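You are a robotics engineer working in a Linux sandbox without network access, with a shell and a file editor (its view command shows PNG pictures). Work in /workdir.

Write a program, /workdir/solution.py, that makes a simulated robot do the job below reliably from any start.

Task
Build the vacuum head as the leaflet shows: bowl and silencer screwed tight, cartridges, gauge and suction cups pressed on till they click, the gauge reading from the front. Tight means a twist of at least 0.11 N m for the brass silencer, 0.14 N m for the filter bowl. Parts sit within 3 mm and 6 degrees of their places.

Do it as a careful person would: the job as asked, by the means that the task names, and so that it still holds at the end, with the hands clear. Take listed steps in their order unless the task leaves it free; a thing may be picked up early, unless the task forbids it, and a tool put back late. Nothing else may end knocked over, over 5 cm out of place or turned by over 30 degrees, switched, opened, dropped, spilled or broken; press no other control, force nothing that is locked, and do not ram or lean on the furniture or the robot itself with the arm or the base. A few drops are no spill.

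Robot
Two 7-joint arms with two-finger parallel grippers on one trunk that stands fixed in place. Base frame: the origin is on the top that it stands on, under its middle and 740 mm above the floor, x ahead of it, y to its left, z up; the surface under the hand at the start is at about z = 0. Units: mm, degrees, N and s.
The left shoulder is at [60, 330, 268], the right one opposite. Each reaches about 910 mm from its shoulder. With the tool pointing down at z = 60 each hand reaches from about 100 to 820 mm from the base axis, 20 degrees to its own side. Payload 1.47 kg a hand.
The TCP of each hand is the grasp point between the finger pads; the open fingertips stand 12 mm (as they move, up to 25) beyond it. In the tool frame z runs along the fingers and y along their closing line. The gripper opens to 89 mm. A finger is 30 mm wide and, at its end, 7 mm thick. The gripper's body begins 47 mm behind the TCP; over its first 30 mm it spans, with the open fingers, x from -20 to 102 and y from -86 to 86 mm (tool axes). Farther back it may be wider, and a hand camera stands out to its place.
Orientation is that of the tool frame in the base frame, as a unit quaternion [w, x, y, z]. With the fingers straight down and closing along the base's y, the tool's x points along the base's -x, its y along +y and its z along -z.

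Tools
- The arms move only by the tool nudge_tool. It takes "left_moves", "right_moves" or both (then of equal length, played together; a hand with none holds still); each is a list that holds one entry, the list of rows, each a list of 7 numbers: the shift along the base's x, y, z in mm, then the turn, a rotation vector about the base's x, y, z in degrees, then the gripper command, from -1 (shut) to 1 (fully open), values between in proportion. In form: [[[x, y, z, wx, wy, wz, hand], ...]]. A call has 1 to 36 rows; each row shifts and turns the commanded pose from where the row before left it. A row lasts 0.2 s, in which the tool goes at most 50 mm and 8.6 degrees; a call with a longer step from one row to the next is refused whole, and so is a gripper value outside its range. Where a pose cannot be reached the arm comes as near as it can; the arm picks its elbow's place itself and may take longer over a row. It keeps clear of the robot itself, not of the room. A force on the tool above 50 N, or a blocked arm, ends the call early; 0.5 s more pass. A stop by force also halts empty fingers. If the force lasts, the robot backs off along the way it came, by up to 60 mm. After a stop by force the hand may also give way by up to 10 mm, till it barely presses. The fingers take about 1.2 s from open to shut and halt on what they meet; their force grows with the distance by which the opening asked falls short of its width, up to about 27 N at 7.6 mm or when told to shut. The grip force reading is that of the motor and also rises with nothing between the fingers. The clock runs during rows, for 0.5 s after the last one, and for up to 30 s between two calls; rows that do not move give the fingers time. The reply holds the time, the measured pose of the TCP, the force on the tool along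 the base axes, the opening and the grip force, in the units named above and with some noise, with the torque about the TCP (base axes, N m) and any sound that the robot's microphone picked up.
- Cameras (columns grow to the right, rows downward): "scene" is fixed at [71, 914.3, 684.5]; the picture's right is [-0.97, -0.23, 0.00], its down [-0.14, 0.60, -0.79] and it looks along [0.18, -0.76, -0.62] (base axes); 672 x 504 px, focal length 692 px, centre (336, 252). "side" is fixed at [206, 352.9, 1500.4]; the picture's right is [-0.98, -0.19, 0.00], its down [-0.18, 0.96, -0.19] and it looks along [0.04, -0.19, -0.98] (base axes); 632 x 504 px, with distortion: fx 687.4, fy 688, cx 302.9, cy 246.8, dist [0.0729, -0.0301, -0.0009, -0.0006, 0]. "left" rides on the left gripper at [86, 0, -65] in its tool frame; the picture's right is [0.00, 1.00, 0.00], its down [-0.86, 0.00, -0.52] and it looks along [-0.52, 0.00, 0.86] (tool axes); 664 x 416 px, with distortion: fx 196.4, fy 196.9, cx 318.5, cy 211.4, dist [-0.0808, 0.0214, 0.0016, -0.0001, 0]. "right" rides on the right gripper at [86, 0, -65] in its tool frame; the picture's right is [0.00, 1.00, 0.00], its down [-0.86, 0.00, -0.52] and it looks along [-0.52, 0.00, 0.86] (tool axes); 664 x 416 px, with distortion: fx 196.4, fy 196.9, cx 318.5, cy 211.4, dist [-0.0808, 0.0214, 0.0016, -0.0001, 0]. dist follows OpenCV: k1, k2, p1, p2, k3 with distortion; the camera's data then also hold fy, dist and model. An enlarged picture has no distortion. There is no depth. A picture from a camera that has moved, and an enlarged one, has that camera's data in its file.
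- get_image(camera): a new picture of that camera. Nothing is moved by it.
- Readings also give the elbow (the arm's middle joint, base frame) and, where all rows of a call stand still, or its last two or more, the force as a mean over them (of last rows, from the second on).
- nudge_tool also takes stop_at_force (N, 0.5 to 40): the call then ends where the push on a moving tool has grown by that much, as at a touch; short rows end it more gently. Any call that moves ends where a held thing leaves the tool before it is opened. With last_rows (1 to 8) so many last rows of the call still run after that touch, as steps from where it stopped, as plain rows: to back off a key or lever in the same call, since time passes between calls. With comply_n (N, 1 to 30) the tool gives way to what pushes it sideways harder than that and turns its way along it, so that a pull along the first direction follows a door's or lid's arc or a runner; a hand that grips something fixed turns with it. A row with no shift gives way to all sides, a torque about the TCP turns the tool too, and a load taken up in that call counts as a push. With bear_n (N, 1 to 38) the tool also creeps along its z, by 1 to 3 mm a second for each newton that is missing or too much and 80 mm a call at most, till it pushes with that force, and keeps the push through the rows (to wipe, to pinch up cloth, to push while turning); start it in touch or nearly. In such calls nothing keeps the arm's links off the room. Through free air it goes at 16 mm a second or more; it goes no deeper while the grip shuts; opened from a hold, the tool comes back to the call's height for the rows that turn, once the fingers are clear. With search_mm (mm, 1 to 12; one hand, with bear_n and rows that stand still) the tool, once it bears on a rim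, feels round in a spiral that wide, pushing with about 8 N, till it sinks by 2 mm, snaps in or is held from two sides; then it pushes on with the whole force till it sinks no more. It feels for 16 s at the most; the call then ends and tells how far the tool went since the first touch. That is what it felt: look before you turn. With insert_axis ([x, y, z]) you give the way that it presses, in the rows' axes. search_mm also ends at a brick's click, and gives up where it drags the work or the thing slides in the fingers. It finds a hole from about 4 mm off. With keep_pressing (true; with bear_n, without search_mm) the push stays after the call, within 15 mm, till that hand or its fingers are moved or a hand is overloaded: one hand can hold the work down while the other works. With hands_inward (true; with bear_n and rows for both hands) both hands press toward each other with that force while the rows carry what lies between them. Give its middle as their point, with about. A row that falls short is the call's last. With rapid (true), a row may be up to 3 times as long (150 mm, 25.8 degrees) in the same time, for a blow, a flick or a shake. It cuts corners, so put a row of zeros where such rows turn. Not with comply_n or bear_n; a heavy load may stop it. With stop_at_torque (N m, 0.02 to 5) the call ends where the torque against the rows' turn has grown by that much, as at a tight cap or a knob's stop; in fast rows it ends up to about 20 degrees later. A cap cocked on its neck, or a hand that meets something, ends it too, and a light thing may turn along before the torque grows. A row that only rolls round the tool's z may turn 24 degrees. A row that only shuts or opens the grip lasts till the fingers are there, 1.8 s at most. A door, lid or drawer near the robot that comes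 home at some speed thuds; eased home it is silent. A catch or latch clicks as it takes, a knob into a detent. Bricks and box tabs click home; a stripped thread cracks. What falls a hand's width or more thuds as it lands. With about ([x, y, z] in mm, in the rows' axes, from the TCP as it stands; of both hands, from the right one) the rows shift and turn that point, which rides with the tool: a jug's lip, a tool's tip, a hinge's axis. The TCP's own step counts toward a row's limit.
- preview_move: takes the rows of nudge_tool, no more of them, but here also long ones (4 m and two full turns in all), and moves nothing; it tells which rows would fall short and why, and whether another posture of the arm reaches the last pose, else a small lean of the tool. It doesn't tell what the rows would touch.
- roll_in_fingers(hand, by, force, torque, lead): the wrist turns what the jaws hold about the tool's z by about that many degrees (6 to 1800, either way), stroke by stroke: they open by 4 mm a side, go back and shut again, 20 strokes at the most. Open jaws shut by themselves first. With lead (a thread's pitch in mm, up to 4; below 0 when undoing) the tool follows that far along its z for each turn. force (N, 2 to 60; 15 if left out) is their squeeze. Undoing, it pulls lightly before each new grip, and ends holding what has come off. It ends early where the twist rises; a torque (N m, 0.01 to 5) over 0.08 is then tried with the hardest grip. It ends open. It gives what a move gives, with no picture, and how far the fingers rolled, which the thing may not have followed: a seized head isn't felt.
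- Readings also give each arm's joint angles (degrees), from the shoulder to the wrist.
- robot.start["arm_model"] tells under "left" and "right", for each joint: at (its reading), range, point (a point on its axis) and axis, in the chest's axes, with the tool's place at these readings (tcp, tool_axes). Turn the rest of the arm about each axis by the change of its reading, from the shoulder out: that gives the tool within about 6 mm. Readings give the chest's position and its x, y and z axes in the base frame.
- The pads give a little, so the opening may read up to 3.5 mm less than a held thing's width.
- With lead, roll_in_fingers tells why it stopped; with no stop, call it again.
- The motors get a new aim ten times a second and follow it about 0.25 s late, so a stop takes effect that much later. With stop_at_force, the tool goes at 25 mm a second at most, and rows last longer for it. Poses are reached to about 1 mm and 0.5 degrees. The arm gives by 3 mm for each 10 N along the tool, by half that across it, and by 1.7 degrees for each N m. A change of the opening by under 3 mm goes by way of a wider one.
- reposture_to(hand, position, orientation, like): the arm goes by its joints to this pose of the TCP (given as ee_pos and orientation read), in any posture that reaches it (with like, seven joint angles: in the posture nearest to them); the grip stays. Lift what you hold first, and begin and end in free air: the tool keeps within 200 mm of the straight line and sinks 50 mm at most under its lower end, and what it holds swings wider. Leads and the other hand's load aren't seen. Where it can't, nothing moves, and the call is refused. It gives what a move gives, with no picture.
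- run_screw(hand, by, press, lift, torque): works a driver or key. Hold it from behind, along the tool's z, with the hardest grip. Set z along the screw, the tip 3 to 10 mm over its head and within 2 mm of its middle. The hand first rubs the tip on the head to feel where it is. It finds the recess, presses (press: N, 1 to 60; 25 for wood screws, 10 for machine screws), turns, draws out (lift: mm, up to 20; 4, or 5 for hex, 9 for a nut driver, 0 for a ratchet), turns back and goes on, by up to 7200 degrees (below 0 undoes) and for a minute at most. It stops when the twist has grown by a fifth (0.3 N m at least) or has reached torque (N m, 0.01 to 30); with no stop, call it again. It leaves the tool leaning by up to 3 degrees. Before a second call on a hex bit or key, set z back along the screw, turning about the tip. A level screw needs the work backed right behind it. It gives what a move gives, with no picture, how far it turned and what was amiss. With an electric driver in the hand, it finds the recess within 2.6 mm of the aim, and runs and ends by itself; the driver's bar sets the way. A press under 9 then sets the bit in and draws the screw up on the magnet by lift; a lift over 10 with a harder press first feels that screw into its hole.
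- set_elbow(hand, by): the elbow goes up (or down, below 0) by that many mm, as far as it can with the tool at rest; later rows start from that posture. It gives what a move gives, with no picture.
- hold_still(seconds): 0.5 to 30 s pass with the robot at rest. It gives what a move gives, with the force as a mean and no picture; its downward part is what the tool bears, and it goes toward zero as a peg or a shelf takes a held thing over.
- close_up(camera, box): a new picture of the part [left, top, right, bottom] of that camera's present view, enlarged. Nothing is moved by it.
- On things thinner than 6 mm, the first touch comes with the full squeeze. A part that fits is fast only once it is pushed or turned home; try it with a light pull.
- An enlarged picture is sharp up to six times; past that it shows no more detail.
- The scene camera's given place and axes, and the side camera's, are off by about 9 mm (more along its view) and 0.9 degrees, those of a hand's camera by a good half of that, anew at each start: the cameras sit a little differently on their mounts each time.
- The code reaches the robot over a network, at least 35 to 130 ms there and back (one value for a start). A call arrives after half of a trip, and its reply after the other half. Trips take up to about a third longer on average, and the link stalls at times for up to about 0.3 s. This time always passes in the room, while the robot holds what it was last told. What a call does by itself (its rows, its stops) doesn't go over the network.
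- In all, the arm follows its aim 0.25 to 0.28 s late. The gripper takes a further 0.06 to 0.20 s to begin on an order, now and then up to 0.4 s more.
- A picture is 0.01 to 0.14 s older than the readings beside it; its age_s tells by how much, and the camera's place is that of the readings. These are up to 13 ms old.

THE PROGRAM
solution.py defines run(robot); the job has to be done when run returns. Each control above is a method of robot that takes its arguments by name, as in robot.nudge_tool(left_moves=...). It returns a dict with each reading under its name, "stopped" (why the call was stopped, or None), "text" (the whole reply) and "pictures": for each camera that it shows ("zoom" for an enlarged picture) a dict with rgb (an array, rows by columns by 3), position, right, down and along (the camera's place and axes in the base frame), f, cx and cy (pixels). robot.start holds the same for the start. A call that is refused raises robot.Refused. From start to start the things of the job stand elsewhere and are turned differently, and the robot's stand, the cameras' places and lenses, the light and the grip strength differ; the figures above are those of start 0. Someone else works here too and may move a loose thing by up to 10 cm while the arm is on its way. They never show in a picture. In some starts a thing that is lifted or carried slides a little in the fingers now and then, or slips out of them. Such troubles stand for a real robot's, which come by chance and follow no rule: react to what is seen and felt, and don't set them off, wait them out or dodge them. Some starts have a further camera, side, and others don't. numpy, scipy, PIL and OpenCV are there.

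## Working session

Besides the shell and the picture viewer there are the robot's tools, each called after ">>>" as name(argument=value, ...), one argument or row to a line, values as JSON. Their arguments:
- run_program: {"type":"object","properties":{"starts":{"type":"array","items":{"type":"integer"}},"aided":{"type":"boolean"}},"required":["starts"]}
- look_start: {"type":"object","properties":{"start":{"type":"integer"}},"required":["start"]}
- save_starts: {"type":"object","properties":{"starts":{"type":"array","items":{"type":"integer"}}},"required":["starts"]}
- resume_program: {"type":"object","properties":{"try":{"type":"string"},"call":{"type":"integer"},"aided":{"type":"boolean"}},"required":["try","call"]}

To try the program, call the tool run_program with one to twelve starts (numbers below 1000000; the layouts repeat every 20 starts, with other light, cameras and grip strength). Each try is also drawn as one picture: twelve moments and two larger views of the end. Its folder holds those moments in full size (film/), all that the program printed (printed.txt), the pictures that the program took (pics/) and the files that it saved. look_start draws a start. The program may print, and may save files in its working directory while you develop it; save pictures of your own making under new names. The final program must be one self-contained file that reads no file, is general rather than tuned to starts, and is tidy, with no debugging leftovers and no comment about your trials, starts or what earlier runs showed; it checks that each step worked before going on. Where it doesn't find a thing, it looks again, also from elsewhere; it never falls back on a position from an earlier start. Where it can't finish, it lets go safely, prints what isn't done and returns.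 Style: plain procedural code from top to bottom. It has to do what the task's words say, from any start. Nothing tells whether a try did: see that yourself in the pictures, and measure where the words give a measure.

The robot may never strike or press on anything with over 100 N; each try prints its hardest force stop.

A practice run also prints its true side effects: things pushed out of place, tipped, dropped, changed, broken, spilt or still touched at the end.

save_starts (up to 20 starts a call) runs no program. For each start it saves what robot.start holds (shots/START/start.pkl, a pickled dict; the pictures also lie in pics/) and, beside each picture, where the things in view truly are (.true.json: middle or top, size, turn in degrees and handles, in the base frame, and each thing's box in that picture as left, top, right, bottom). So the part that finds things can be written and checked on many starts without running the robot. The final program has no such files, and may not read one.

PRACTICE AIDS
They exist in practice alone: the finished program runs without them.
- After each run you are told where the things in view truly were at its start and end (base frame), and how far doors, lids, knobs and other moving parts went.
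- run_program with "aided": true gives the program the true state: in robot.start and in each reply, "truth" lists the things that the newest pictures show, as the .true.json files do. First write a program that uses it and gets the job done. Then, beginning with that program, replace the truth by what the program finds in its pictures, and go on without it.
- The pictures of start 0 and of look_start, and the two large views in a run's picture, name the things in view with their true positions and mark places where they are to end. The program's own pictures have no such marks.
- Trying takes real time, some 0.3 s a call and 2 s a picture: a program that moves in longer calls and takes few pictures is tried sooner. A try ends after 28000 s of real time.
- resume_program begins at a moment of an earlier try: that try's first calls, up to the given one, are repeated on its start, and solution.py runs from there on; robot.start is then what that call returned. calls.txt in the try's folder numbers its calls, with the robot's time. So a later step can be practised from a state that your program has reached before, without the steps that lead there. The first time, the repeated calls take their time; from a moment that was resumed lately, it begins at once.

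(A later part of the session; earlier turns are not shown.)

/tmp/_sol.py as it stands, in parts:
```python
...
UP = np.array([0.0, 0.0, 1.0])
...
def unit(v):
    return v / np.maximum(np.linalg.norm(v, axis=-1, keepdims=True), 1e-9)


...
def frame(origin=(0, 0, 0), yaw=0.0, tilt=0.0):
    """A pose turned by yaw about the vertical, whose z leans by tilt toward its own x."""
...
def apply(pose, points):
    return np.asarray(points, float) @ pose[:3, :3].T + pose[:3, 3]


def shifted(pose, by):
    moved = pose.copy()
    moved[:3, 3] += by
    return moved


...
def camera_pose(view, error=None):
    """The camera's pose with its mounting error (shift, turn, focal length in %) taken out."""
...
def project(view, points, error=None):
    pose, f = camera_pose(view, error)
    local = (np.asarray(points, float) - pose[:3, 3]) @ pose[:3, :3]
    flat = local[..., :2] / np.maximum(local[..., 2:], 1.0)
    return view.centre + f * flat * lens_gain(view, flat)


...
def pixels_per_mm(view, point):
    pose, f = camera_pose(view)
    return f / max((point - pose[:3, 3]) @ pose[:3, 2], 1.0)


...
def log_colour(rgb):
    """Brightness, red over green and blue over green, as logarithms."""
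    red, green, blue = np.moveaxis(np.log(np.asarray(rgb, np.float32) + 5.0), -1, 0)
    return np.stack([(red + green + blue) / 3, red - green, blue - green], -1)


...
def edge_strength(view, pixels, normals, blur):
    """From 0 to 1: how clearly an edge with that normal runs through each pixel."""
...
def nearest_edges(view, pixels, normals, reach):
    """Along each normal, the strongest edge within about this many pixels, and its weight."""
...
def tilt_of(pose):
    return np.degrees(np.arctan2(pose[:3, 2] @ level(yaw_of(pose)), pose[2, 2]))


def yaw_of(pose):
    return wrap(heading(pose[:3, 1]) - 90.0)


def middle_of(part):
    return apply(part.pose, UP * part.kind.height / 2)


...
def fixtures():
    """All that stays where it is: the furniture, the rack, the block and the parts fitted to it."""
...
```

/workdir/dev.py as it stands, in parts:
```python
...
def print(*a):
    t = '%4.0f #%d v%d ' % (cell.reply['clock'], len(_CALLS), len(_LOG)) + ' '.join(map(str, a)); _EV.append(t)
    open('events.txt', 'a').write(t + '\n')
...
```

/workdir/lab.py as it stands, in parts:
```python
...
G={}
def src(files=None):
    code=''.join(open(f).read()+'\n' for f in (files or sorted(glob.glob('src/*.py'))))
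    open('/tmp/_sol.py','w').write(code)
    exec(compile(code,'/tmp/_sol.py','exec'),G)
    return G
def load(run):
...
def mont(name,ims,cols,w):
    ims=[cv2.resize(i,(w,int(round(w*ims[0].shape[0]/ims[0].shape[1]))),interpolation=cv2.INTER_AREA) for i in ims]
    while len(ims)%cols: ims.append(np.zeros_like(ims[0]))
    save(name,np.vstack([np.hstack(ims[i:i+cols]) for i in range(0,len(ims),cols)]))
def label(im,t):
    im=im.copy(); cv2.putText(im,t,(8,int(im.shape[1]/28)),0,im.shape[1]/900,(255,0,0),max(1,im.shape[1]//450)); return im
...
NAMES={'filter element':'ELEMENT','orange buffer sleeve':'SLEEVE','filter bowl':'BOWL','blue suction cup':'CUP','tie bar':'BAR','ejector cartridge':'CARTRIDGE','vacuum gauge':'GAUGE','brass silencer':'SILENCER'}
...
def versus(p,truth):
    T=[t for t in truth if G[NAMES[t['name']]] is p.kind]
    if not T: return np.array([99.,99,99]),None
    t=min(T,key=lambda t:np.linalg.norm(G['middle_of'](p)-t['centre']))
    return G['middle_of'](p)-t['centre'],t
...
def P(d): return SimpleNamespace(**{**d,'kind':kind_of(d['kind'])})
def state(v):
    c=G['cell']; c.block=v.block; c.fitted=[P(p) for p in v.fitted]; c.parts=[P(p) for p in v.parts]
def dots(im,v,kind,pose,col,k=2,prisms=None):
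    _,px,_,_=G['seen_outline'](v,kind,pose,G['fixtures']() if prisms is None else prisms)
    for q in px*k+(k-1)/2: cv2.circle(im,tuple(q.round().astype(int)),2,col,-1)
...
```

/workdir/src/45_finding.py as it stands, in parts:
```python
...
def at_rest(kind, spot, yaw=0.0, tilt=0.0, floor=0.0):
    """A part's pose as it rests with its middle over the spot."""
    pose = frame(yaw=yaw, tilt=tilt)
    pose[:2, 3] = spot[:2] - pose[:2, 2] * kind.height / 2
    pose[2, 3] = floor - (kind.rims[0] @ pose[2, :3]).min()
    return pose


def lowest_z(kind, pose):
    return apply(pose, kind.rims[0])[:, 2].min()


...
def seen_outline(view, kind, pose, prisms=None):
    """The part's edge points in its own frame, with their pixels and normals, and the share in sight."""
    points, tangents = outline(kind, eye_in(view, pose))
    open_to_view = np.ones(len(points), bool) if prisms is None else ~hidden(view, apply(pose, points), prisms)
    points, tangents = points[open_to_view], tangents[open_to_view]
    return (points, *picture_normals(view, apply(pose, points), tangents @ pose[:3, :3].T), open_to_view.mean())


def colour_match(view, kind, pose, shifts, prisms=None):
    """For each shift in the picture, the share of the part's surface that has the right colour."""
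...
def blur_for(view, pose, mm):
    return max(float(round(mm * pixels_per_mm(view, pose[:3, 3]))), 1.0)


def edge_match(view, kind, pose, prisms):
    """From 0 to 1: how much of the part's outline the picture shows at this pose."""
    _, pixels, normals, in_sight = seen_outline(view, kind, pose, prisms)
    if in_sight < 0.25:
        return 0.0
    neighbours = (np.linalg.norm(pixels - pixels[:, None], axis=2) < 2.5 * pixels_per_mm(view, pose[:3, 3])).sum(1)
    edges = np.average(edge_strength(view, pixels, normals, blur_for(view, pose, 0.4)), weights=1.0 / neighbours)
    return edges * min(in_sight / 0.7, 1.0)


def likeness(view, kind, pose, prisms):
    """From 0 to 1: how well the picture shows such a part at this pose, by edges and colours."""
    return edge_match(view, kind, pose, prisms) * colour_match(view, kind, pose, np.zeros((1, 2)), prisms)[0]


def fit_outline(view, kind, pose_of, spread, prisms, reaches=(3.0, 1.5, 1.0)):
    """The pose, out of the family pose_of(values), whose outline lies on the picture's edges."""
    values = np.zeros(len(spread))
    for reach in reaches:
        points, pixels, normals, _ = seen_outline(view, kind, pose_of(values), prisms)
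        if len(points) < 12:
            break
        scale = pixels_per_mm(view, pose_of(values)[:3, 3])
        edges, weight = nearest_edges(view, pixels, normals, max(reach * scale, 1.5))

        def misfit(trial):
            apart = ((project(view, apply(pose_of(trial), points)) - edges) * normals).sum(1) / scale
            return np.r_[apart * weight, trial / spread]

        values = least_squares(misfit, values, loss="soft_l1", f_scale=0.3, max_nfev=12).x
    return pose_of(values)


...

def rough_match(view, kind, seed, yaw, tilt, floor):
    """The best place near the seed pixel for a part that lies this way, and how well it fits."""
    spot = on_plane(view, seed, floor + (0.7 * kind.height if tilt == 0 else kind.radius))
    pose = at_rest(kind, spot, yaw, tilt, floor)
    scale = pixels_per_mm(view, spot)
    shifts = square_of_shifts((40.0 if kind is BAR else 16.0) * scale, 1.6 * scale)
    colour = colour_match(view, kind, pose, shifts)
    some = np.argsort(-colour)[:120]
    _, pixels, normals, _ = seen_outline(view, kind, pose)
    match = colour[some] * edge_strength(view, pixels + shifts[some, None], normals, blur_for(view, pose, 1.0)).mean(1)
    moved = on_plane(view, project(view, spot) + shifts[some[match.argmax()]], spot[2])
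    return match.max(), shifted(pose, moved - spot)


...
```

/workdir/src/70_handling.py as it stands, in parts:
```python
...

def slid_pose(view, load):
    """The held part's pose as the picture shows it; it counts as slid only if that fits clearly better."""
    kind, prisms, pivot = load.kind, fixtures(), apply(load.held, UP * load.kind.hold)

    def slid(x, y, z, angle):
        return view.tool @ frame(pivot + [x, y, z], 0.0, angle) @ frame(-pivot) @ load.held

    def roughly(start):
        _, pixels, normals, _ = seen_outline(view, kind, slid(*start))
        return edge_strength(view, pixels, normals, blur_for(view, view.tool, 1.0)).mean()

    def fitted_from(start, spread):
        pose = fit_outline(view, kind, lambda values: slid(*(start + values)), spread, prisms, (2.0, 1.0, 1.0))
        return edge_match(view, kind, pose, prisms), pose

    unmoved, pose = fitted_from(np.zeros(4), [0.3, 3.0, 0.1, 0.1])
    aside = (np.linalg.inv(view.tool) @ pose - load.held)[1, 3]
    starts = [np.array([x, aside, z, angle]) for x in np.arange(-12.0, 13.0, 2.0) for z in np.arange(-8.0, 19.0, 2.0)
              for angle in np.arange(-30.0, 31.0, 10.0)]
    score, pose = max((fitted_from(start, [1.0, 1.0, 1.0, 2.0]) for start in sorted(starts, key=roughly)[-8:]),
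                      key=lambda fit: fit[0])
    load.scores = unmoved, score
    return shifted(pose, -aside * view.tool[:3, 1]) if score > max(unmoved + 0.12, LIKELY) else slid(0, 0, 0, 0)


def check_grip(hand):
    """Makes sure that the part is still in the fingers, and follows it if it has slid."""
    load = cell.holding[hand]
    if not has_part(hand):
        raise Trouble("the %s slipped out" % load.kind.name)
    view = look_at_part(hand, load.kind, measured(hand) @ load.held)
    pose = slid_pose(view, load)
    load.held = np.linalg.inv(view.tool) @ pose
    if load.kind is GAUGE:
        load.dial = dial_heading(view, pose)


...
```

View /tmp/m.png

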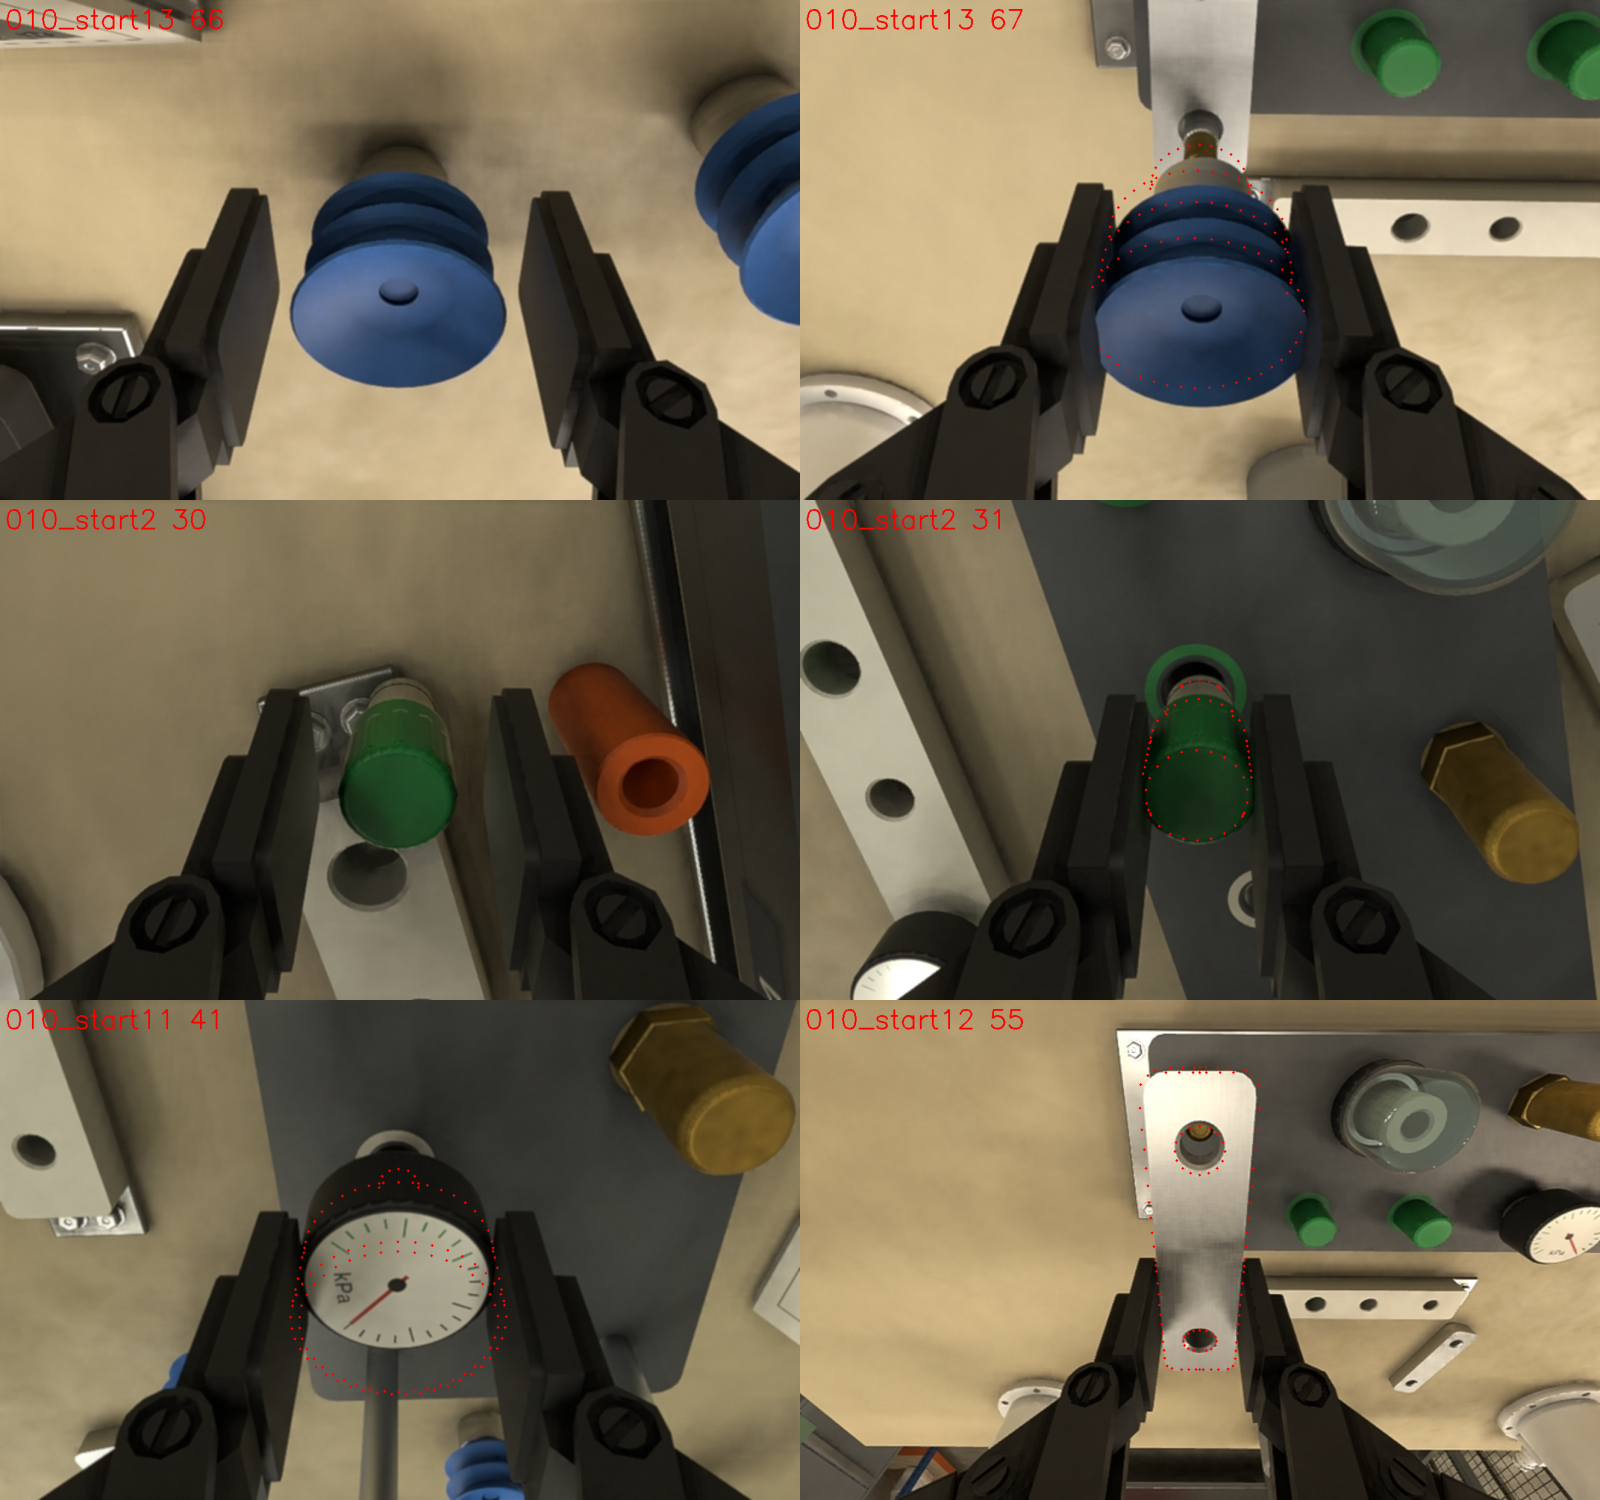

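```bash
cd /workdir && grep -n "cartridge" runs/010_start2/events.txt | head -8; cat > /tmp/a.py <<'E'
from lab import *
src()
V,d=load('010_start2')
for i in (29,30,31):
    v=V[i]; state(v)
    print(i,[(G['middle_of'](p).round(1),round(p.score,2)) for p in G['cell'].parts if p.kind is G['CARTRIDGE']], v.block[:2,3])
    T=[t for t in v.truth if 'cart' in t['name']][0]
    print('  truth in tool',G['apply'](np.linalg.inv(v.tool),T['centre']))
    if v.holding: print('  held middle',G['apply'](v.holding['held'],[0,0,21.5]))
v=V[30]; state(v)
p=[p for p in G['cell'].parts if p.kind is G['CARTRIDGE']][0]
n=G['pinpointed'](v,p); print(G['middle_of'](n),n.score)
# how often is the grasp itself off? compare the truth in tool at near look with held
import glob
for r in sorted(glob.glob('runs/010*')):
    V,d=load(r[5:])
    for a,b in zip(V,V[1:]):
        if b.tag.startswith('check_grip') and a.tag.startswith('pick') and b.holding:
            h=P(b.holding); mid=G['apply'](h.held,[0,0,h.kind.height/2])
            def off(v,tool):
                T=[t for t in v.truth if G[NAMES[t['name']]] is h.kind]
                if not T: return np.full(3,99.)
                return min((G['apply'](np.linalg.inv(tool),t['centre'])-mid for t in T),key=np.linalg.norm)
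            c=[c for c in d['calls'][a.ncall:b.ncall] if 'close_on' in c['where']][0]['reply']
            G['cell'].reply=c
            oa,ob=off(a,G['measured'](a.hand)),off(b,b.tool)
            if max(abs(oa[[0,2]]).max(),abs(ob[[0,2]]).max())>1.9: print(r[5:],b.index,h.kind.name,'at closing',oa.round(1),'at hover',ob.round(1))
E
python3 - < /tmp/a.py
```

```text
10: 456 #122 v25 PLAN cartridge right seat=1 cost 9.7 at [223. 279.  25.] grasp [90. 15.] release [60. 15.] calls 7 8.2s
11: 491 #140 v29   SEAT cartridge felt True height -0.8
12: 491 #142 v29 PLAN cartridge right seat=1 cost 10.8 at [239. 362.  21.] grasp [75. 15.] release [75. 15.] calls 2 1.4s
13: 507 #153 v32   SLID cartridge [ 7.8 -0.3  9.1] tilt 19.9 gap 20.9 TRUE off [ 4.1 -0.2 -3.7] tilt 1
14: 528 #164 v33   SEAT cartridge felt False height 21.3
15: 538 #169 v33 retrying: the fingers did not close on the cartridge
16: 544 #174 v34 PLAN cartridge right seat=1 cost 6.4 at [337. 247.  71.] grasp [75.  0.] release [75.  0.] calls 2 4.3s
17: 553 #176 v35 retrying: the cartridge is not where it was
29 [(array([239.4, 362.2,  21.1]), np.float64(0.66))] [368.37 249.52]
  truth in tool [-23.32  -0.64  94.81]
30 [(array([239.6, 359.9,  21.1]), np.float64(0.53))] [368.37 249.52]
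  truth in tool [-3.27 -0.52 27.41]
31 [] [368.37 249.52]
  truth in tool [-1.91 -0.3  29.63]
  held middle [-5.96 -0.06 33.31]
[239.43 359.34  21.1 ] 0.40742283978077165
010_start11 14 filter element at closing [-1.7 -0.7 -0. ] at hover [-2.6 -0.2 -0.2]
010_start11 22 filter bowl at closing [-2.1 -0.8 -0.5] at hover [-1.9 -0.  -0.4]
010_start11 36 cartridge at closing [ 2.1  0.2 -0.4] at hover [ 0.5  0.1 -0.1]
010_start11 41 gauge at closing [1.6 0.2 0. ] at hover [ 1.5 -0.5 10.4]
010_start13 67 suction cup at closing [-0.  -0.2  0. ] at hover [-0.2  0.3 -4.2]
010_start2 23 filter bowl at closing [ 0.7 -0.1 -0.5] at hover [0.6 0.  2.3]
010_start2 31 cartridge at closing [ 3.9 -0.4 -4. ] at hover [ 4.1 -0.2 -3.7]
010_start2 49 cartridge at closing [-11.1   0.2  10.6] at hover [-11.8   0.2  11.3]
```

```bash
cd /workdir && cat > /tmp/a.py <<'E'
from lab import *
src()
import glob
# cache light-weight data sets: in-hand views and pick pairs
H=[];PK=[]
for r in sorted(glob.glob('runs/010*')+glob.glob('runs/009*')):
    d=pickle.load(open(r+'/log.pkl','rb')); V=d['views']
    st={k:(v if k!='pictures' else {h:v[h] for h in('left','right')}) for k,v in d['start'].items()}
    seen=set(); h=[];p=[]
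    for i,v in enumerate(V):
        if v['tag'].startswith('check_grip') and v['holding']:
            key=(v['holding']['kind'],tuple(v['tool'][:3,3].round(-1)))
            if key not in seen: seen.add(key); h.append(i)
        if i and v['tag'].startswith('pick') and V[i-1]['tag'].startswith('pick') and v['tool'][2,3]<V[i-1]['tool'][2,3]-50:
            key=('p',tuple(v['tool'][:3,3].round(-1)))
            if key not in seen: seen.add(key); p.append(i)
    print(r,len(h),len(p))
    H.append((r[5:],h)); PK.append((r[5:],p))
pickle.dump((H,PK),open('sets010.pkl','wb'))
# resting heights at the start
for s in range(20):
    f=glob.glob(f'shots/{s}/**/*.true.json',recursive=True)
    seen={}
    for g in f:
        T=json.load(open(g)); T=T if isinstance(T,list) else T.get('things',T)
        for t in T:
            if t['name'] in NAMES: seen[(t['name'],tuple(t['centre']))]=t
    sil=[t for t in seen.values() if 'silencer' in t['name']]
    c=np.array(sil[0]['centre'][:2])+[145,18] if sil else np.zeros(2)
    for t in seen.values():
        rel=np.array(t['centre'][:2])-c
        racked=abs(rel[0]+145)<4 and min(abs(rel[1]-y) for y in (78,30,-18,-74))<4
        if (t['foot_top_z'][0]>0.6 or t['tilt']>3) and not racked: print(s,t['name'],rel,t['foot_top_z'],t['tilt'])
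E
python3 - < /tmp/a.py
```

```text
runs/009_start0 0 16
runs/009_start4 0 16
runs/009_start8 0 15
runs/009_start9 0 17
runs/010_start1 11 11
runs/010_start10 0 2
runs/010_start11 17 17
runs/010_start12 16 16
runs/010_start13 14 15
runs/010_start14 4 5
runs/010_start15 16 16
runs/010_start2 6 8
runs/010_start3 16 16
runs/010_start5 10 10
runs/010_start6 5 6
runs/010_start7 16 17
2 ejector cartridge [-128.  112.] [4.0, 47.0] 0
11 ejector cartridge [-137.  155.] [-2.0, 23.0] 90
14 ejector cartridge [-139.  155.] [-2.0, 23.0] 90
19 vacuum gauge [-135. -109.] [4.0, 50.0] 0
```

```bash
cd /workdir && python3 - <<'E'
import re
p='src/45_finding.py'; s=open(p).read()
old=s[s.index('def fit_outline'):s.index('def rough_match')]
new='''def fit_outline(views, kind, pose_of, spread, prisms, reaches=(3.0, 1.5, 1.0)):
    """The pose, out of the family pose_of(values), whose outline lies on the pictures' edges."""
    def misfit(trial):
        pose = pose_of(trial)
        return np.concatenate([((project(view, apply(pose, points)) - edges) * normals).sum(1) * weight
                               for view, points, edges, normals, weight in seen] + [trial / spread])

    values = np.zeros(len(spread))
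    for reach in reaches:
        seen = []
        for view in views:
            points, pixels, normals, _ = seen_outline(view, kind, pose_of(values), prisms)
            scale = pixels_per_mm(view, pose_of(values)[:3, 3])
            if len(points) >= 12:
                edges, weight = nearest_edges(view, pixels, normals, max(reach * scale, 1.5))
                seen.append((view, points, edges, normals, weight / scale))
        values = least_squares(misfit, values, loss="soft_l1", f_scale=0.3, max_nfev=12).x
    return pose_of(values)


def refined(view, kind, pose, prisms):
    """The resting part near this pose that fits the picture best."""
    spot, yaw, tilt = apply(pose, UP * kind.height / 2), yaw_of(pose), round(tilt_of(pose))
    floor = lowest_z(kind, pose)
    pose = fit_outline([view], kind, lambda v: at_rest(kind, spot + [v[0], v[1], 0], yaw + v[2], tilt, floor),
                       [5.0, 5.0, 100.0], prisms)
    return SimpleNamespace(kind=kind, pose=pose, score=likeness(view, kind, pose, prisms), dial=0.0)


def pinpointed(views, part):
    """The part's place, height included, from several pictures; its score is that of the worst one's edges."""
    kind, prisms, middle = part.kind, fixtures(), middle_of(part)
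    ray = unit(middle - camera_pose(views[0])[0][:3, 3])

    def fitted_from(shift):
        pose = fit_outline(views, kind, lambda v: frame(middle + shift + v[:3], v[3]) @ frame(-middle) @ part.pose,
                           [5.0, 5.0, 5.0, 100.0], prisms)
        matches = [edge_match(view, kind, pose, prisms) for view in views]
        return sum(matches) - 0.01 * abs(pose[2, 3] - part.pose[2, 3]), min(matches), pose

    _, score, pose = max((fitted_from(-ray * along) for along in (-2.0, 0.0, 2.0, 4.0, 6.0)), key=lambda fit: fit[0])
    return SimpleNamespace(kind=kind, pose=pose, score=score, dial=part.dial)


'''
s=s.replace(old,new); open(p,'w').write(s)
for p in ('src/70_handling.py','src/80_fitting.py'):
    s=open(p).read().replace('fit_outline(view,','fit_outline([view],'); open(p,'w').write(s)
E
cat > /tmp/a.py <<'E'
from lab import *
src()
import time,collections
H,PK=pickle.load(open('sets010.pkl','rb'))
R=collections.defaultdict(list); t0=time.time(); n=0
for run,idx in PK[4:]:
    V,d=load(run)
    for i in idx:
        v=V[i]; state(v)
        p=min(G['cell'].parts,key=lambda p:np.linalg.norm(G['middle_of'](p)-v.target))
        q=G['pinpointed']([V[i-1],v],p); n+=1
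        e,t=versus(q,v.truth); e0,_=versus(p,v.truth)
        ex=v.tool[:3,0]*[1,1,0]; ex/=np.linalg.norm(ex)
        if np.abs(e).max()>2.2 or q.score<0.4: print(run,i,p.kind.name,'before',e0.round(1),'after',e.round(1),round(q.score,2),np.round(G['yaw_and_pitch'](v.tool)))
        if np.abs(e).max()<6: R[p.kind.name].append([e0@ex,e0[2],e@ex,e[2],q.score])
for k,r in R.items(): r=np.array(r); print(k,len(r),r.mean(0),r.std(0))
print((time.time()-t0)/n)
E
python3 - < /tmp/a.py
```

```text
010_start11 57 sleeve before [ 1.4 -0.6  0. ] after [ 2.  -0.6 -1. ] 0.21 [-173.    0.]
010_start12 54 tie bar before [3.1 3.4 0. ] after [2.5 2.6 1.2] 0.57 [51.  0.]
010_start2 36 cartridge before [ 1.6  4.8 15.1] after [0.4 1.1 3.8] 0.51 [75. 15.]
010_start2 40 cartridge before [ 2.7  5.1 14.1] after [1.4 1.8 4.2] 0.54 [62. 15.]
010_start2 44 cartridge before [ 3.5  4.2 14.1] after [2.  1.7 5.3] 0.49 [61. 15.]
010_start6 33 gauge before [ 62.  -79.7   3. ] after [ 62.1 -79.7   3. ] 0.06 [-114.   -0.]
010_start7 38 sleeve before [ 10. -64.   0.] after [ 10.4 -63.9   0.6] 0.09 [12. -0.]
filter element 13 [ 0.03  0.   -0.05 -0.14  0.54] [0.68 0.   0.7  0.34 0.05]
silencer 11 [0.05 0.   0.16 0.29 0.58] [0.54 0.   0.52 0.28 0.03]
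filter bowl 11 [ 0.02 -0.5   0.15 -0.37  0.6 ] [0.65 0.   0.64 0.32 0.03]
cartridge 26 [0.08 0.82 0.03 0.21 0.63] [2.11 5.   1.06 1.69 0.07]
gauge 8 [-0.06  0.   -0.02  0.04  0.71] [0.86 0.   0.91 0.49 0.02]
sleeve 32 [ 0.09 -0.    0.06 -0.11  0.71] [0.75 0.   0.81 0.4  0.1 ]
tie bar 13 [1.09 0.   0.43 0.05 0.72] [1.99 0.   1.27 0.58 0.08]
suction cup 23 [0.29 0.   0.32 0.03 0.71] [0.52 0.   0.55 0.44 0.02]
0.24549551490399477
```

```bash
cd /workdir && cat > /tmp/a.py <<'E'
from lab import *
src()
ims=[]
for run,i in (('010_start11',57),('010_start12',54)):
    V,d=load(run); v=V[i]; state(v)
    p=min(G['cell'].parts,key=lambda p:np.linalg.norm(G['middle_of'](p)-v.target))
    q=G['pinpointed']([V[i-1],v],p)
    print(versus(q,v.truth)[1], G['yaw_of'](q.pose))
    for w in (V[i-1],v):
        im=cv2.resize(w.rgb,None,fx=2,fy=2); dots(im,w,q.kind,q.pose,(255,0,0)); ims.append(label(im,f'{run} {w.index}'))
for run,i in (('010_start2',32),('010_start2',28)):
    V,d=load(run); v=V[i]; state(v); k=G['CARTRIDGE']
    port=min(G['GREEN_PORTS'],key=lambda p:np.linalg.norm(G['apply'](v.block,[*p,29])[:2]-v.target[:2]))
    seat=v.block@G['frame']([*port,29.])
    print([(z,round(G['edge_match'](v,k,G['shifted'](seat,[0,0,z]),G['fixtures']()),2),round(G['colour_match'](v,k,G['shifted'](seat,[0,0,z]),np.zeros((1,2)),G['fixtures']())[0],2)) for z in range(-2,24,1)])
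    im=cv2.resize(v.rgb,None,fx=2,fy=2); dots(im,v,k,G['shifted'](seat,[0,0,5 if i==32 else 0]),(255,0,0)); ims.append(label(im,f'{run} {i}'))
mont('/tmp/m.png',ims,2,800)
E
rm -f /tmp/m.png; python3 - < /tmp/a.py | sed 's/np.float64//g; s/np.float32//g'
```

```text
{'name': 'orange buffer sleeve', 'centre': [502.0, -68.0, 20.0], 'size': [22.0, 22.0, 40.0], 'yaw': 93.0, 'tilt': 0, 'foot_top_z': [0.0, 40.0]} -4.988293938653726
{'name': 'tie bar', 'centre': [170.0, 173.0, 6.0], 'size': [28.0, 110.0, 12.0], 'yaw': -39.0, 'tilt': 0, 'foot_top_z': [0.0, 12.0]} 51.238926216780726
[(-2, (0.35), (1.0)), (-1, (0.37), (1.0)), (0, (0.38), (1.0)), (1, (0.39), (1.0)), (2, (0.38), (1.0)), (3, (0.41), (1.0)), (4, (0.4), (1.0)), (5, (0.4), (1.0)), (6, (0.4), (1.0)), (7, (0.43), (1.0)), (8, (0.47), (1.0)), (9, (0.46), (1.0)), (10, (0.47), (1.0)), (11, (0.43), (1.0)), (12, (0.45), (1.0)), (13, (0.44), (1.0)), (14, (0.48), (1.0)), (15, (0.5), (1.0)), (16, (0.5), (1.0)), (17, (0.51), (1.0)), (18, (0.58), (1.0)), (19, (0.6), (1.0)), (20, (0.58), (1.0)), (21, (0.72), (1.0)), (22, (0.7), (1.0)), (23, (0.65), (1.0))]
[(-2, (0.36), (1.0)), (-1, (0.4), (1.0)), (0, (0.43), (1.0)), (1, (0.37), (1.0)), (2, (0.27), (1.0)), (3, (0.19), (1.0)), (4, (0.14), (1.0)), (5, (0.12), (0.93)), (6, (0.1), (0.93)), (7, (0.1), (0.8)), (8, (0.13), (0.8)), (9, (0.14), (0.8)), (10, (0.12), (0.8)), (11, (0.13), (0.8)), (12, (0.17), (0.67)), (13, (0.17), (0.67)), (14, (0.19), (0.67)), (15, (0.23), (0.66)), (16, (0.24), (0.6)), (17, (0.21), (0.6)), (18, (0.2), (0.54)), (19, (0.2), (0.54)), (20, (0.25), (0.54)), (21, (0.22), (0.54)), (22, (0.21), (0.52)), (23, (0.19), (0.52))]
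```

View /tmp/m.png

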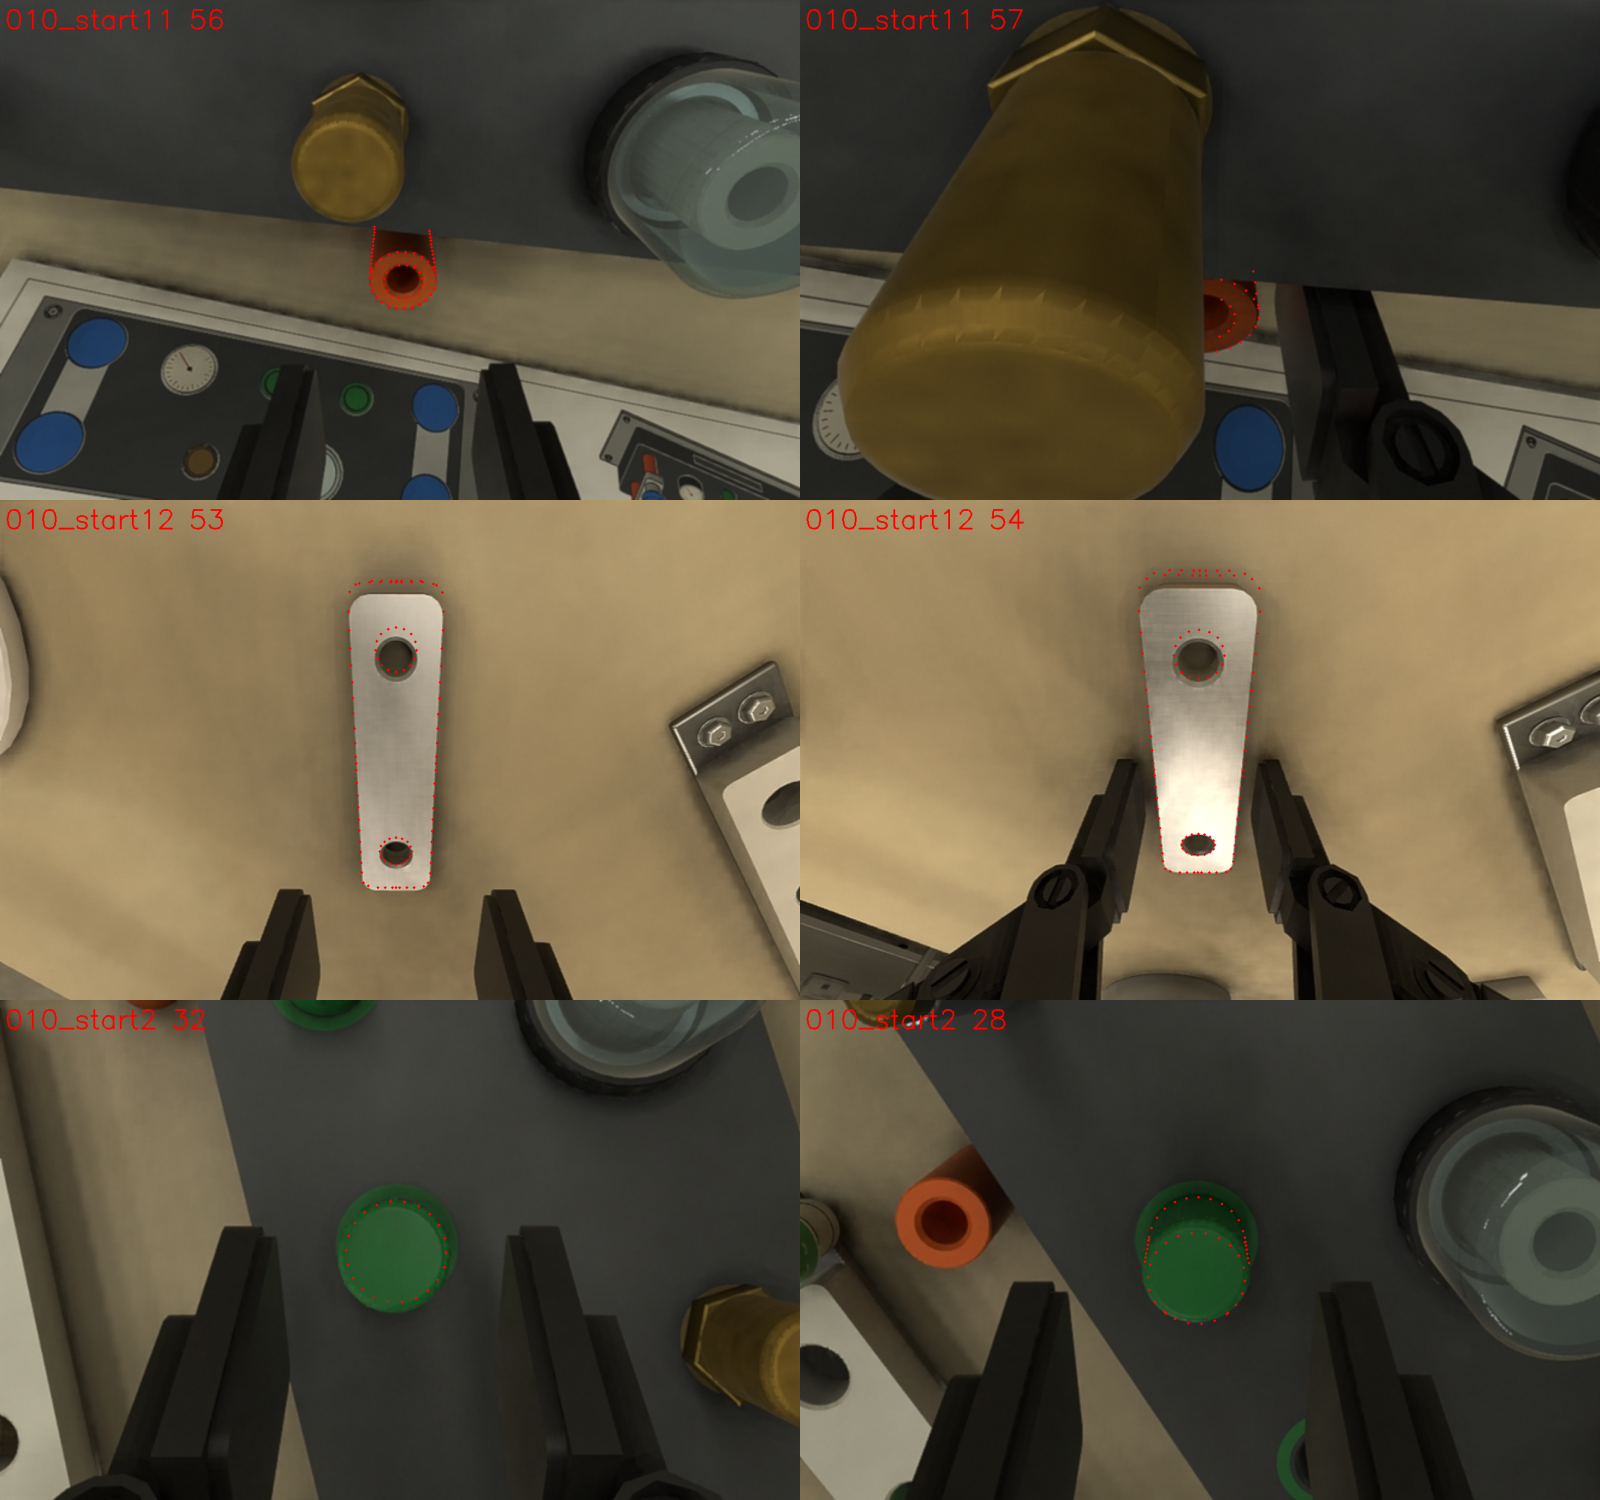

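```bash
cd /workdir && python3 - <<'E'
p='src/45_finding.py'; s=open(p).read()
old=s[s.index('def edge_match'):s.index('def fit_outline')]
new='''def edge_matches(view, kind, pose, prisms, shifts, blur):
    """From 0 to 1 for each shift of the part: how much of its outline in sight the picture shows."""
    points, pixels, normals, _ = seen_outline(view, kind, pose, prisms)
    neighbours = (np.linalg.norm(pixels - pixels[:, None], axis=2) < 2.5 * pixels_per_mm(view, pose[:3, 3])).sum(1)
    edges = edge_strength(view, project(view, apply(pose, points) + shifts[:, None]), normals, blur_for(view, pose, blur))
    return edges @ (1.0 / neighbours) / max((1.0 / neighbours).sum(), 4.0)


def edge_match(view, kind, pose, prisms):
    return edge_matches(view, kind, pose, prisms, np.zeros((1, 3)), 0.4)[0]


def share_in_sight(view, part, prisms):
    return seen_outline(view, part.kind, part.pose, prisms)[3]


def likeness(view, kind, pose, prisms):
    """From 0 to 1: how well the picture shows such a part at this pose, by edges and colours."""
    in_sight = seen_outline(view, kind, pose, prisms)[3]
    return (edge_match(view, kind, pose, prisms) * colour_match(view, kind, pose, np.zeros((1, 2)), prisms)[0]
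            * min(in_sight / 0.7, 1.0) * (in_sight > 0.25))


def grid(*axes):
    return np.stack(np.meshgrid(*axes), -1).reshape(-1, len(axes))


def leading(shifts, merits, count):
    """The few best shifts that lie well apart."""
    chosen = []
    for _ in range(count):
        chosen.append(shifts[merits.argmax()])
        merits = np.where(np.linalg.norm(shifts - chosen[-1], axis=1) < 2.5, -1.0, merits)
    return chosen


'''
s=s.replace(old,new)
old=s[s.index('def pinpointed'):s.index('def rough_match')]
new='''def pinpointed(views, part):
    """The part's place, height included, from two pictures; its score is the poorer match of its edges."""
    kind, prisms, middle = part.kind, fixtures(), middle_of(part)
    shifts = grid(np.arange(-6.0, 6.1), np.arange(-6.0, 6.1), np.arange(-2.0, 6.1))
    merits = sum(edge_matches(view, kind, part.pose, prisms, shifts, 0.7) for view in views) - 0.01 * abs(shifts[:, 2])

    def fitted_from(shift):
        pose = fit_outline(views, kind, lambda v: frame(middle + shift + v[:3], v[3]) @ frame(-middle) @ part.pose,
                           [3.0, 3.0, 3.0, 100.0], prisms, (1.5, 1.0))
        matches = [edge_match(view, kind, pose, prisms) for view in views]
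        return sum(matches) - 0.01 * abs(pose[2, 3] - part.pose[2, 3]), min(matches), pose

    _, score, pose = max(map(fitted_from, leading(shifts, merits, 3)), key=lambda fit: fit[0])
    return SimpleNamespace(kind=kind, pose=pose, score=score, dial=part.dial)


'''
s=s.replace(old,new); open(p,'w').write(s)
E
cat > /tmp/pk.py <<'E'
from lab import *
src()
import time,collections
H,PK=pickle.load(open('sets010.pkl','rb'))
R=collections.defaultdict(list); t0=time.time(); n=0
for run,idx in PK[4:]:
    V,d=load(run)
    for i in idx:
        v=V[i]; state(v)
        p=min(G['cell'].parts,key=lambda p:np.linalg.norm(G['middle_of'](p)-v.target))
        q=G['pinpointed']([V[i-1],v],p); n+=1
        e,t=versus(q,v.truth); e0,_=versus(p,v.truth)
        ex=v.tool[:3,0]*[1,1,0]; ex/=np.linalg.norm(ex)
        if np.abs(e).max()>2.2 or q.score<0.45: print(run,i,p.kind.name,'before',e0.round(1),'after',e.round(1),round(q.score,2),np.round(G['yaw_and_pitch'](v.tool)))
        if np.abs(e).max()<3: R[p.kind.name].append([e0@ex,e0[2],e@ex,e[2],q.score])
for k,r in R.items(): r=np.array(r); print(k,len(r),r.mean(0),r.std(0))
print((time.time()-t0)/n)
E
python3 - < /tmp/pk.py
```

```text
010_start2 36 cartridge before [ 1.6  4.8 15.1] after [ 1.1  3.2 10.1] 0.28 [75. 15.]
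010_start2 40 cartridge before [ 2.7  5.1 14.1] after [ 3.   5.6 14.8] 0.28 [62. 15.]
010_start2 44 cartridge before [ 3.5  4.2 14.1] after [ 3.5  4.1 13.5] 0.24 [61. 15.]
010_start6 33 gauge before [ 62.  -79.7   3. ] after [ 61.9 -79.6   3. ] 0.07 [-114.   -0.]
010_start7 38 sleeve before [ 10. -64.   0.] after [ 11.3 -63.7   2.2] 0.07 [12. -0.]
filter element 13 [ 0.03  0.   -0.04 -0.14  0.53] [0.68 0.   0.68 0.4  0.04]
silencer 11 [0.05 0.   0.05 0.18 0.57] [0.54 0.   0.45 0.39 0.03]
filter bowl 11 [ 0.02 -0.5   0.16 -0.41  0.61] [0.65 0.   0.72 0.29 0.02]
cartridge 23 [-0.62 -0.95 -0.24 -0.38  0.65] [0.92 0.93 1.   0.69 0.04]
gauge 8 [-0.06  0.   -0.02  0.02  0.71] [0.86 0.   0.89 0.49 0.02]
sleeve 32 [ 0.09 -0.    0.04 -0.14  0.73] [0.75 0.   0.8  0.39 0.04]
tie bar 13 [ 1.09  0.   -0.03 -0.2   0.74] [1.99 0.   0.57 0.32 0.05]
suction cup 23 [0.29 0.   0.32 0.02 0.71] [0.52 0.   0.52 0.42 0.02]
0.1626994455461022
```

```bash
cd /workdir && python3 - <<'E'
p='src/70_handling.py'; s=open(p).read()
old=s[s.index('def slid_pose'):s.index('def check_grip')]
new='''def slid_pose(view, load):
    """The held part's pose as the picture shows it; the farther it has slid, the better that has to fit."""
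    kind, prisms, pivot = load.kind, fixtures(), apply(load.held, UP * load.kind.hold)

    def slid(x, y, z, angle):
        return view.tool @ frame(pivot + [x, y, z], 0.0, angle) @ frame(-pivot) @ load.held

    def doubt(x, z, angle):
        return 0.012 * abs(x) + 0.003 * abs(z) + 0.006 * abs(angle)

    def fitted_from(start, spread):
        pose = fit_outline([view], kind, lambda values: slid(*(start + values)), spread, prisms, (1.5, 1.0))
        pose = shifted(pose, -(np.linalg.inv(view.tool) @ pose - load.held)[1, 3] * view.tool[:3, 1] * 0)
        return edge_match(view, kind, pose, prisms) - doubt(*start[[0, 2, 3]]), pose

    unmoved, _ = fitted_from(np.zeros(4), [0.3, 3.0, 0.1, 0.1])
    slides = grid(np.arange(-10.0, 10.1), [-1.0, 0.0, 1.0], np.arange(-10.0, 20.1), [0.0])
    starts = []
    for angle in (0.0, 3.0, -3.0, 7.0, -7.0, 12.0, -12.0, 18.0, -18.0, 25.0, -25.0):
        merits = (edge_matches(view, kind, slid(0, 0, 0, angle), prisms, slides[:, :3] @ view.tool[:3, :3].T, 0.7)
                  - doubt(slides[:, 0], slides[:, 2], angle))
        starts.append((merits.max(), slides[merits.argmax()] + [0, 0, 0, angle]))
    starts = [start for _, start in starts[:1] + sorted(starts[1:], key=lambda start: start[0])[-3:]]
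    score, pose = max((fitted_from(start, [0.5, 1.0, 1.0, 1.0]) for start in starts), key=lambda fit: fit[0])
    load.scores = unmoved, score
    if score < max(unmoved + 0.06, 0.3):
        return view.tool @ load.held
    return shifted(pose, -(np.linalg.inv(view.tool) @ pose - load.held)[1, 3] * view.tool[:3, 1])


'''
s=s.replace(old,new); open(p,'w').write(s)
E
cat > /tmp/sl.py <<'E'
from lab import *
src()
import time,collections
H,PK=pickle.load(open('sets010.pkl','rb'))
rng=np.random.default_rng(0)
R=collections.defaultdict(list); t0=time.time(); n=0
fr,ap=G['frame'],G['apply']
for run,idx in H[4:]:
    if not idx: continue
    V,d=load(run)
    for i in idx:
        v=V[i]; state(v); h=P(v.holding); k=h.kind; true=h.held.copy()
        pose=G['slid_pose'](v,h); n+=1
        e,t=versus(SimpleNamespace(kind=k,pose=pose),v.truth); e0,_=versus(SimpleNamespace(kind=k,pose=v.tool@true),v.truth)
        moved=np.abs(pose-v.tool@true).max()>1e-3
        if moved or np.abs(e0).max()>2: print(run,i,k.name,'true off',(-v.tool[:3,:3].T@e0).round(1),'tilt',t['tilt'],'left',(v.tool[:3,:3].T@e).round(1),'tilt %.1f'%G['tilt_of'](pose),np.round(h.scores,2)); continue
        R['still '+k.name].append([*h.scores,h.scores[1]-h.scores[0]])
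        for mode in ('shift','tilt'):
            piv=ap(true,[0,0,k.hold])
            off=np.array([rng.normal()*2,0,rng.uniform(-6,12)]); ang=rng.uniform(-20,20) if mode=='tilt' else 0
            h.held=fr(piv-off,0,-ang)@fr(-piv)@true
            pose=G['slid_pose'](v,h); n+=1
            err=np.linalg.inv(v.tool)@pose; 
            R[mode+' '+k.name].append([*np.abs((err-true)[[0,2],3]),abs(G['tilt_of'](np.linalg.inv(true)@err))])
for k in sorted(R): r=np.array(R[k]); print(k,len(r),'median',np.median(r,0),'max',r.max(0), 'bad',((r>[2.5,2.5,5]).any(1)).sum())
print((time.time()-t0)/n)
E
python3 - < /tmp/sl.py
```

```text
010_start11 14 filter element true off [-2.6 -0.2 -0.2] tilt 0 left [2.1 0.2 0.2] tilt 0.7 [0.41 0.48]
010_start11 18 silencer true off [-1.1  0.1  0.5] tilt 0 left [ 0.1 -0.1  0.3] tilt -0.1 [0.39 0.52]
010_start11 32 cartridge true off [ 1.1  0.3 -0.3] tilt 0 left [ 0.6 -0.3  2.4] tilt -3.9 [0.66 0.72]
010_start11 41 gauge true off [ 1.5 -0.5 10.4] tilt 1 left [-0.9  0.5  0.3] tilt -0.5 [0.05 0.61]
010_start11 61 sleeve true off [ 0.7 -0.4  0.5] tilt 0 left [-0.1  0.4  0.2] tilt 0.3 [0.52 0.59]
010_start12 55 tie bar true off [-0.9 -0.3  1.9] tilt 4 left [0.2 0.3 0.7] tilt 3.0 [0.52 0.76]
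010_start13 22 filter bowl true off [-0.2  0.4  1.7] tilt 0 left [ 0.2 -0.4  0.2] tilt 0.1 [0.35 0.5 ]
010_start13 67 suction cup true off [-0.2  0.3 -4.2] tilt 0 left [-0.9 -0.3  0.8] tilt 0.2 [0.14 0.61]
010_start15 30 cartridge true off [ 0.1 -0.2 -0.9] tilt 1 left [-0.   0.2  1.2] tilt -0.3 [0.32 0.52]
010_start15 34 gauge true off [-0.9  0.2  0.5] tilt 1 left [-0.  -0.2  0.3] tilt 0.0 [0.31 0.59]
010_start15 39 sleeve true off [-0.2  0.2 -0.2] tilt 0 left [-0.4 -0.2  1.2] tilt -0.2 [0.52 0.59]
010_start15 47 sleeve true off [-0.2  0.  -0.1] tilt 0 left [ 0.1 -0.   0.3] tilt -0.2 [0.54 0.66]
010_start2 23 filter bowl true off [0.6 0.  2.3] tilt 0 left [ 0.2 -0.  -0.7] tilt -0.0 [0.35 0.49]
010_start2 27 cartridge true off [ 0.7  0.6 -0.7] tilt 0 left [-0.  -0.6  0.6] tilt -1.6 [0.43 0.54]
010_start2 31 cartridge true off [ 4.1 -0.2 -3.7] tilt 1 left [ 0.3  0.2 -0.5] tilt -0.2 [0.42 0.52]
010_start2 49 cartridge true off [-11.8   0.2  11.3] tilt 1 left [ 5.1 -0.2 -7.5] tilt 6.2 [0.32 0.47]
010_start3 18 silencer true off [-0.7  0.7  0.1] tilt 0 left [-0.  -0.7  1.1] tilt 0.0 [0.44 0.55]
010_start5 55 sleeve true off [ 0.4 -0.  -0.2] tilt 90 left [0.5 0.  0.5] tilt -90.1 [0.56 0.67]
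010_start6 14 filter element true off [-1.1 -0.1 -0.2] tilt 0 left [-0.8  0.1  1.5] tilt 0.1 [0.44 0.5 ]
shift cartridge 18 median [0.5  0.37 0.18] max [1.09 1.17 0.87] bad 0
shift filter bowl 9 median [0.61 0.31 0.2 ] max [2.38 1.56 0.37] bad 0
shift filter element 9 median [0.62 0.59 0.19] max [1.6  1.64 1.63] bad 0
shift gauge 6 median [0.99 0.68 0.16] max [2.4  1.71 0.49] bad 0
shift silencer 9 median [0.68 0.98 0.27] max [2.98 2.26 1.15] bad 1
shift sleeve 28 median [0.47 0.54 0.82] max [2.02 2.2  2.02] bad 0
shift suction cup 21 median [0.73 0.49 0.43] max [2.15 1.97 0.68] bad 0
shift tie bar 12 median [0.78 0.43 0.09] max [2.13 2.45 2.78] bad 0
still cartridge 18 median [0.57 0.58 0.01] max [0.6  0.63 0.05] bad 0
still filter bowl 9 median [ 0.54  0.54 -0.  ] max [0.58 0.58 0.01] bad 0
still filter element 9 median [0.5  0.5  0.01] max [0.54 0.54 0.04] bad 0
still gauge 6 median [0.58 0.6  0.02] max [0.65 0.64 0.05] bad 0
still silencer 9 median [0.49 0.5  0.  ] max [0.56 0.56 0.03] bad 0
still sleeve 28 median [0.61 0.62 0.01] max [0.68 0.69 0.06] bad 0
still suction cup 21 median [0.68 0.69 0.01] max [0.72 0.73 0.03] bad 0
still tie bar 12 median [ 0.72  0.72 -0.  ] max [0.78 0.78 0.02] bad 0
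tilt cartridge 18 median [0.47 0.48 0.79] max [1.15 1.52 4.23] bad 0
tilt filter bowl 9 median [0.62 0.29 0.62] max [ 8.02  2.86 19.68] bad 2
tilt filter element 9 median [0.52 0.4  0.65] max [2.23 2.07 1.7 ] bad 0
tilt gauge 6 median [1.02 0.62 0.09] max [2.08 1.53 0.49] bad 0
tilt silencer 9 median [1.5  0.98 0.61] max [ 9.42  1.65 13.66] bad 2
tilt sleeve 28 median [0.41 0.73 1.2 ] max [1.31 1.95 2.24] bad 0
tilt suction cup 21 median [0.82 0.38 0.59] max [1.46 1.58 1.01] bad 0
tilt tie bar 12 median [0.6  0.56 0.26] max [1.09 1.44 0.81] bad 0
0.21616615241682025
```

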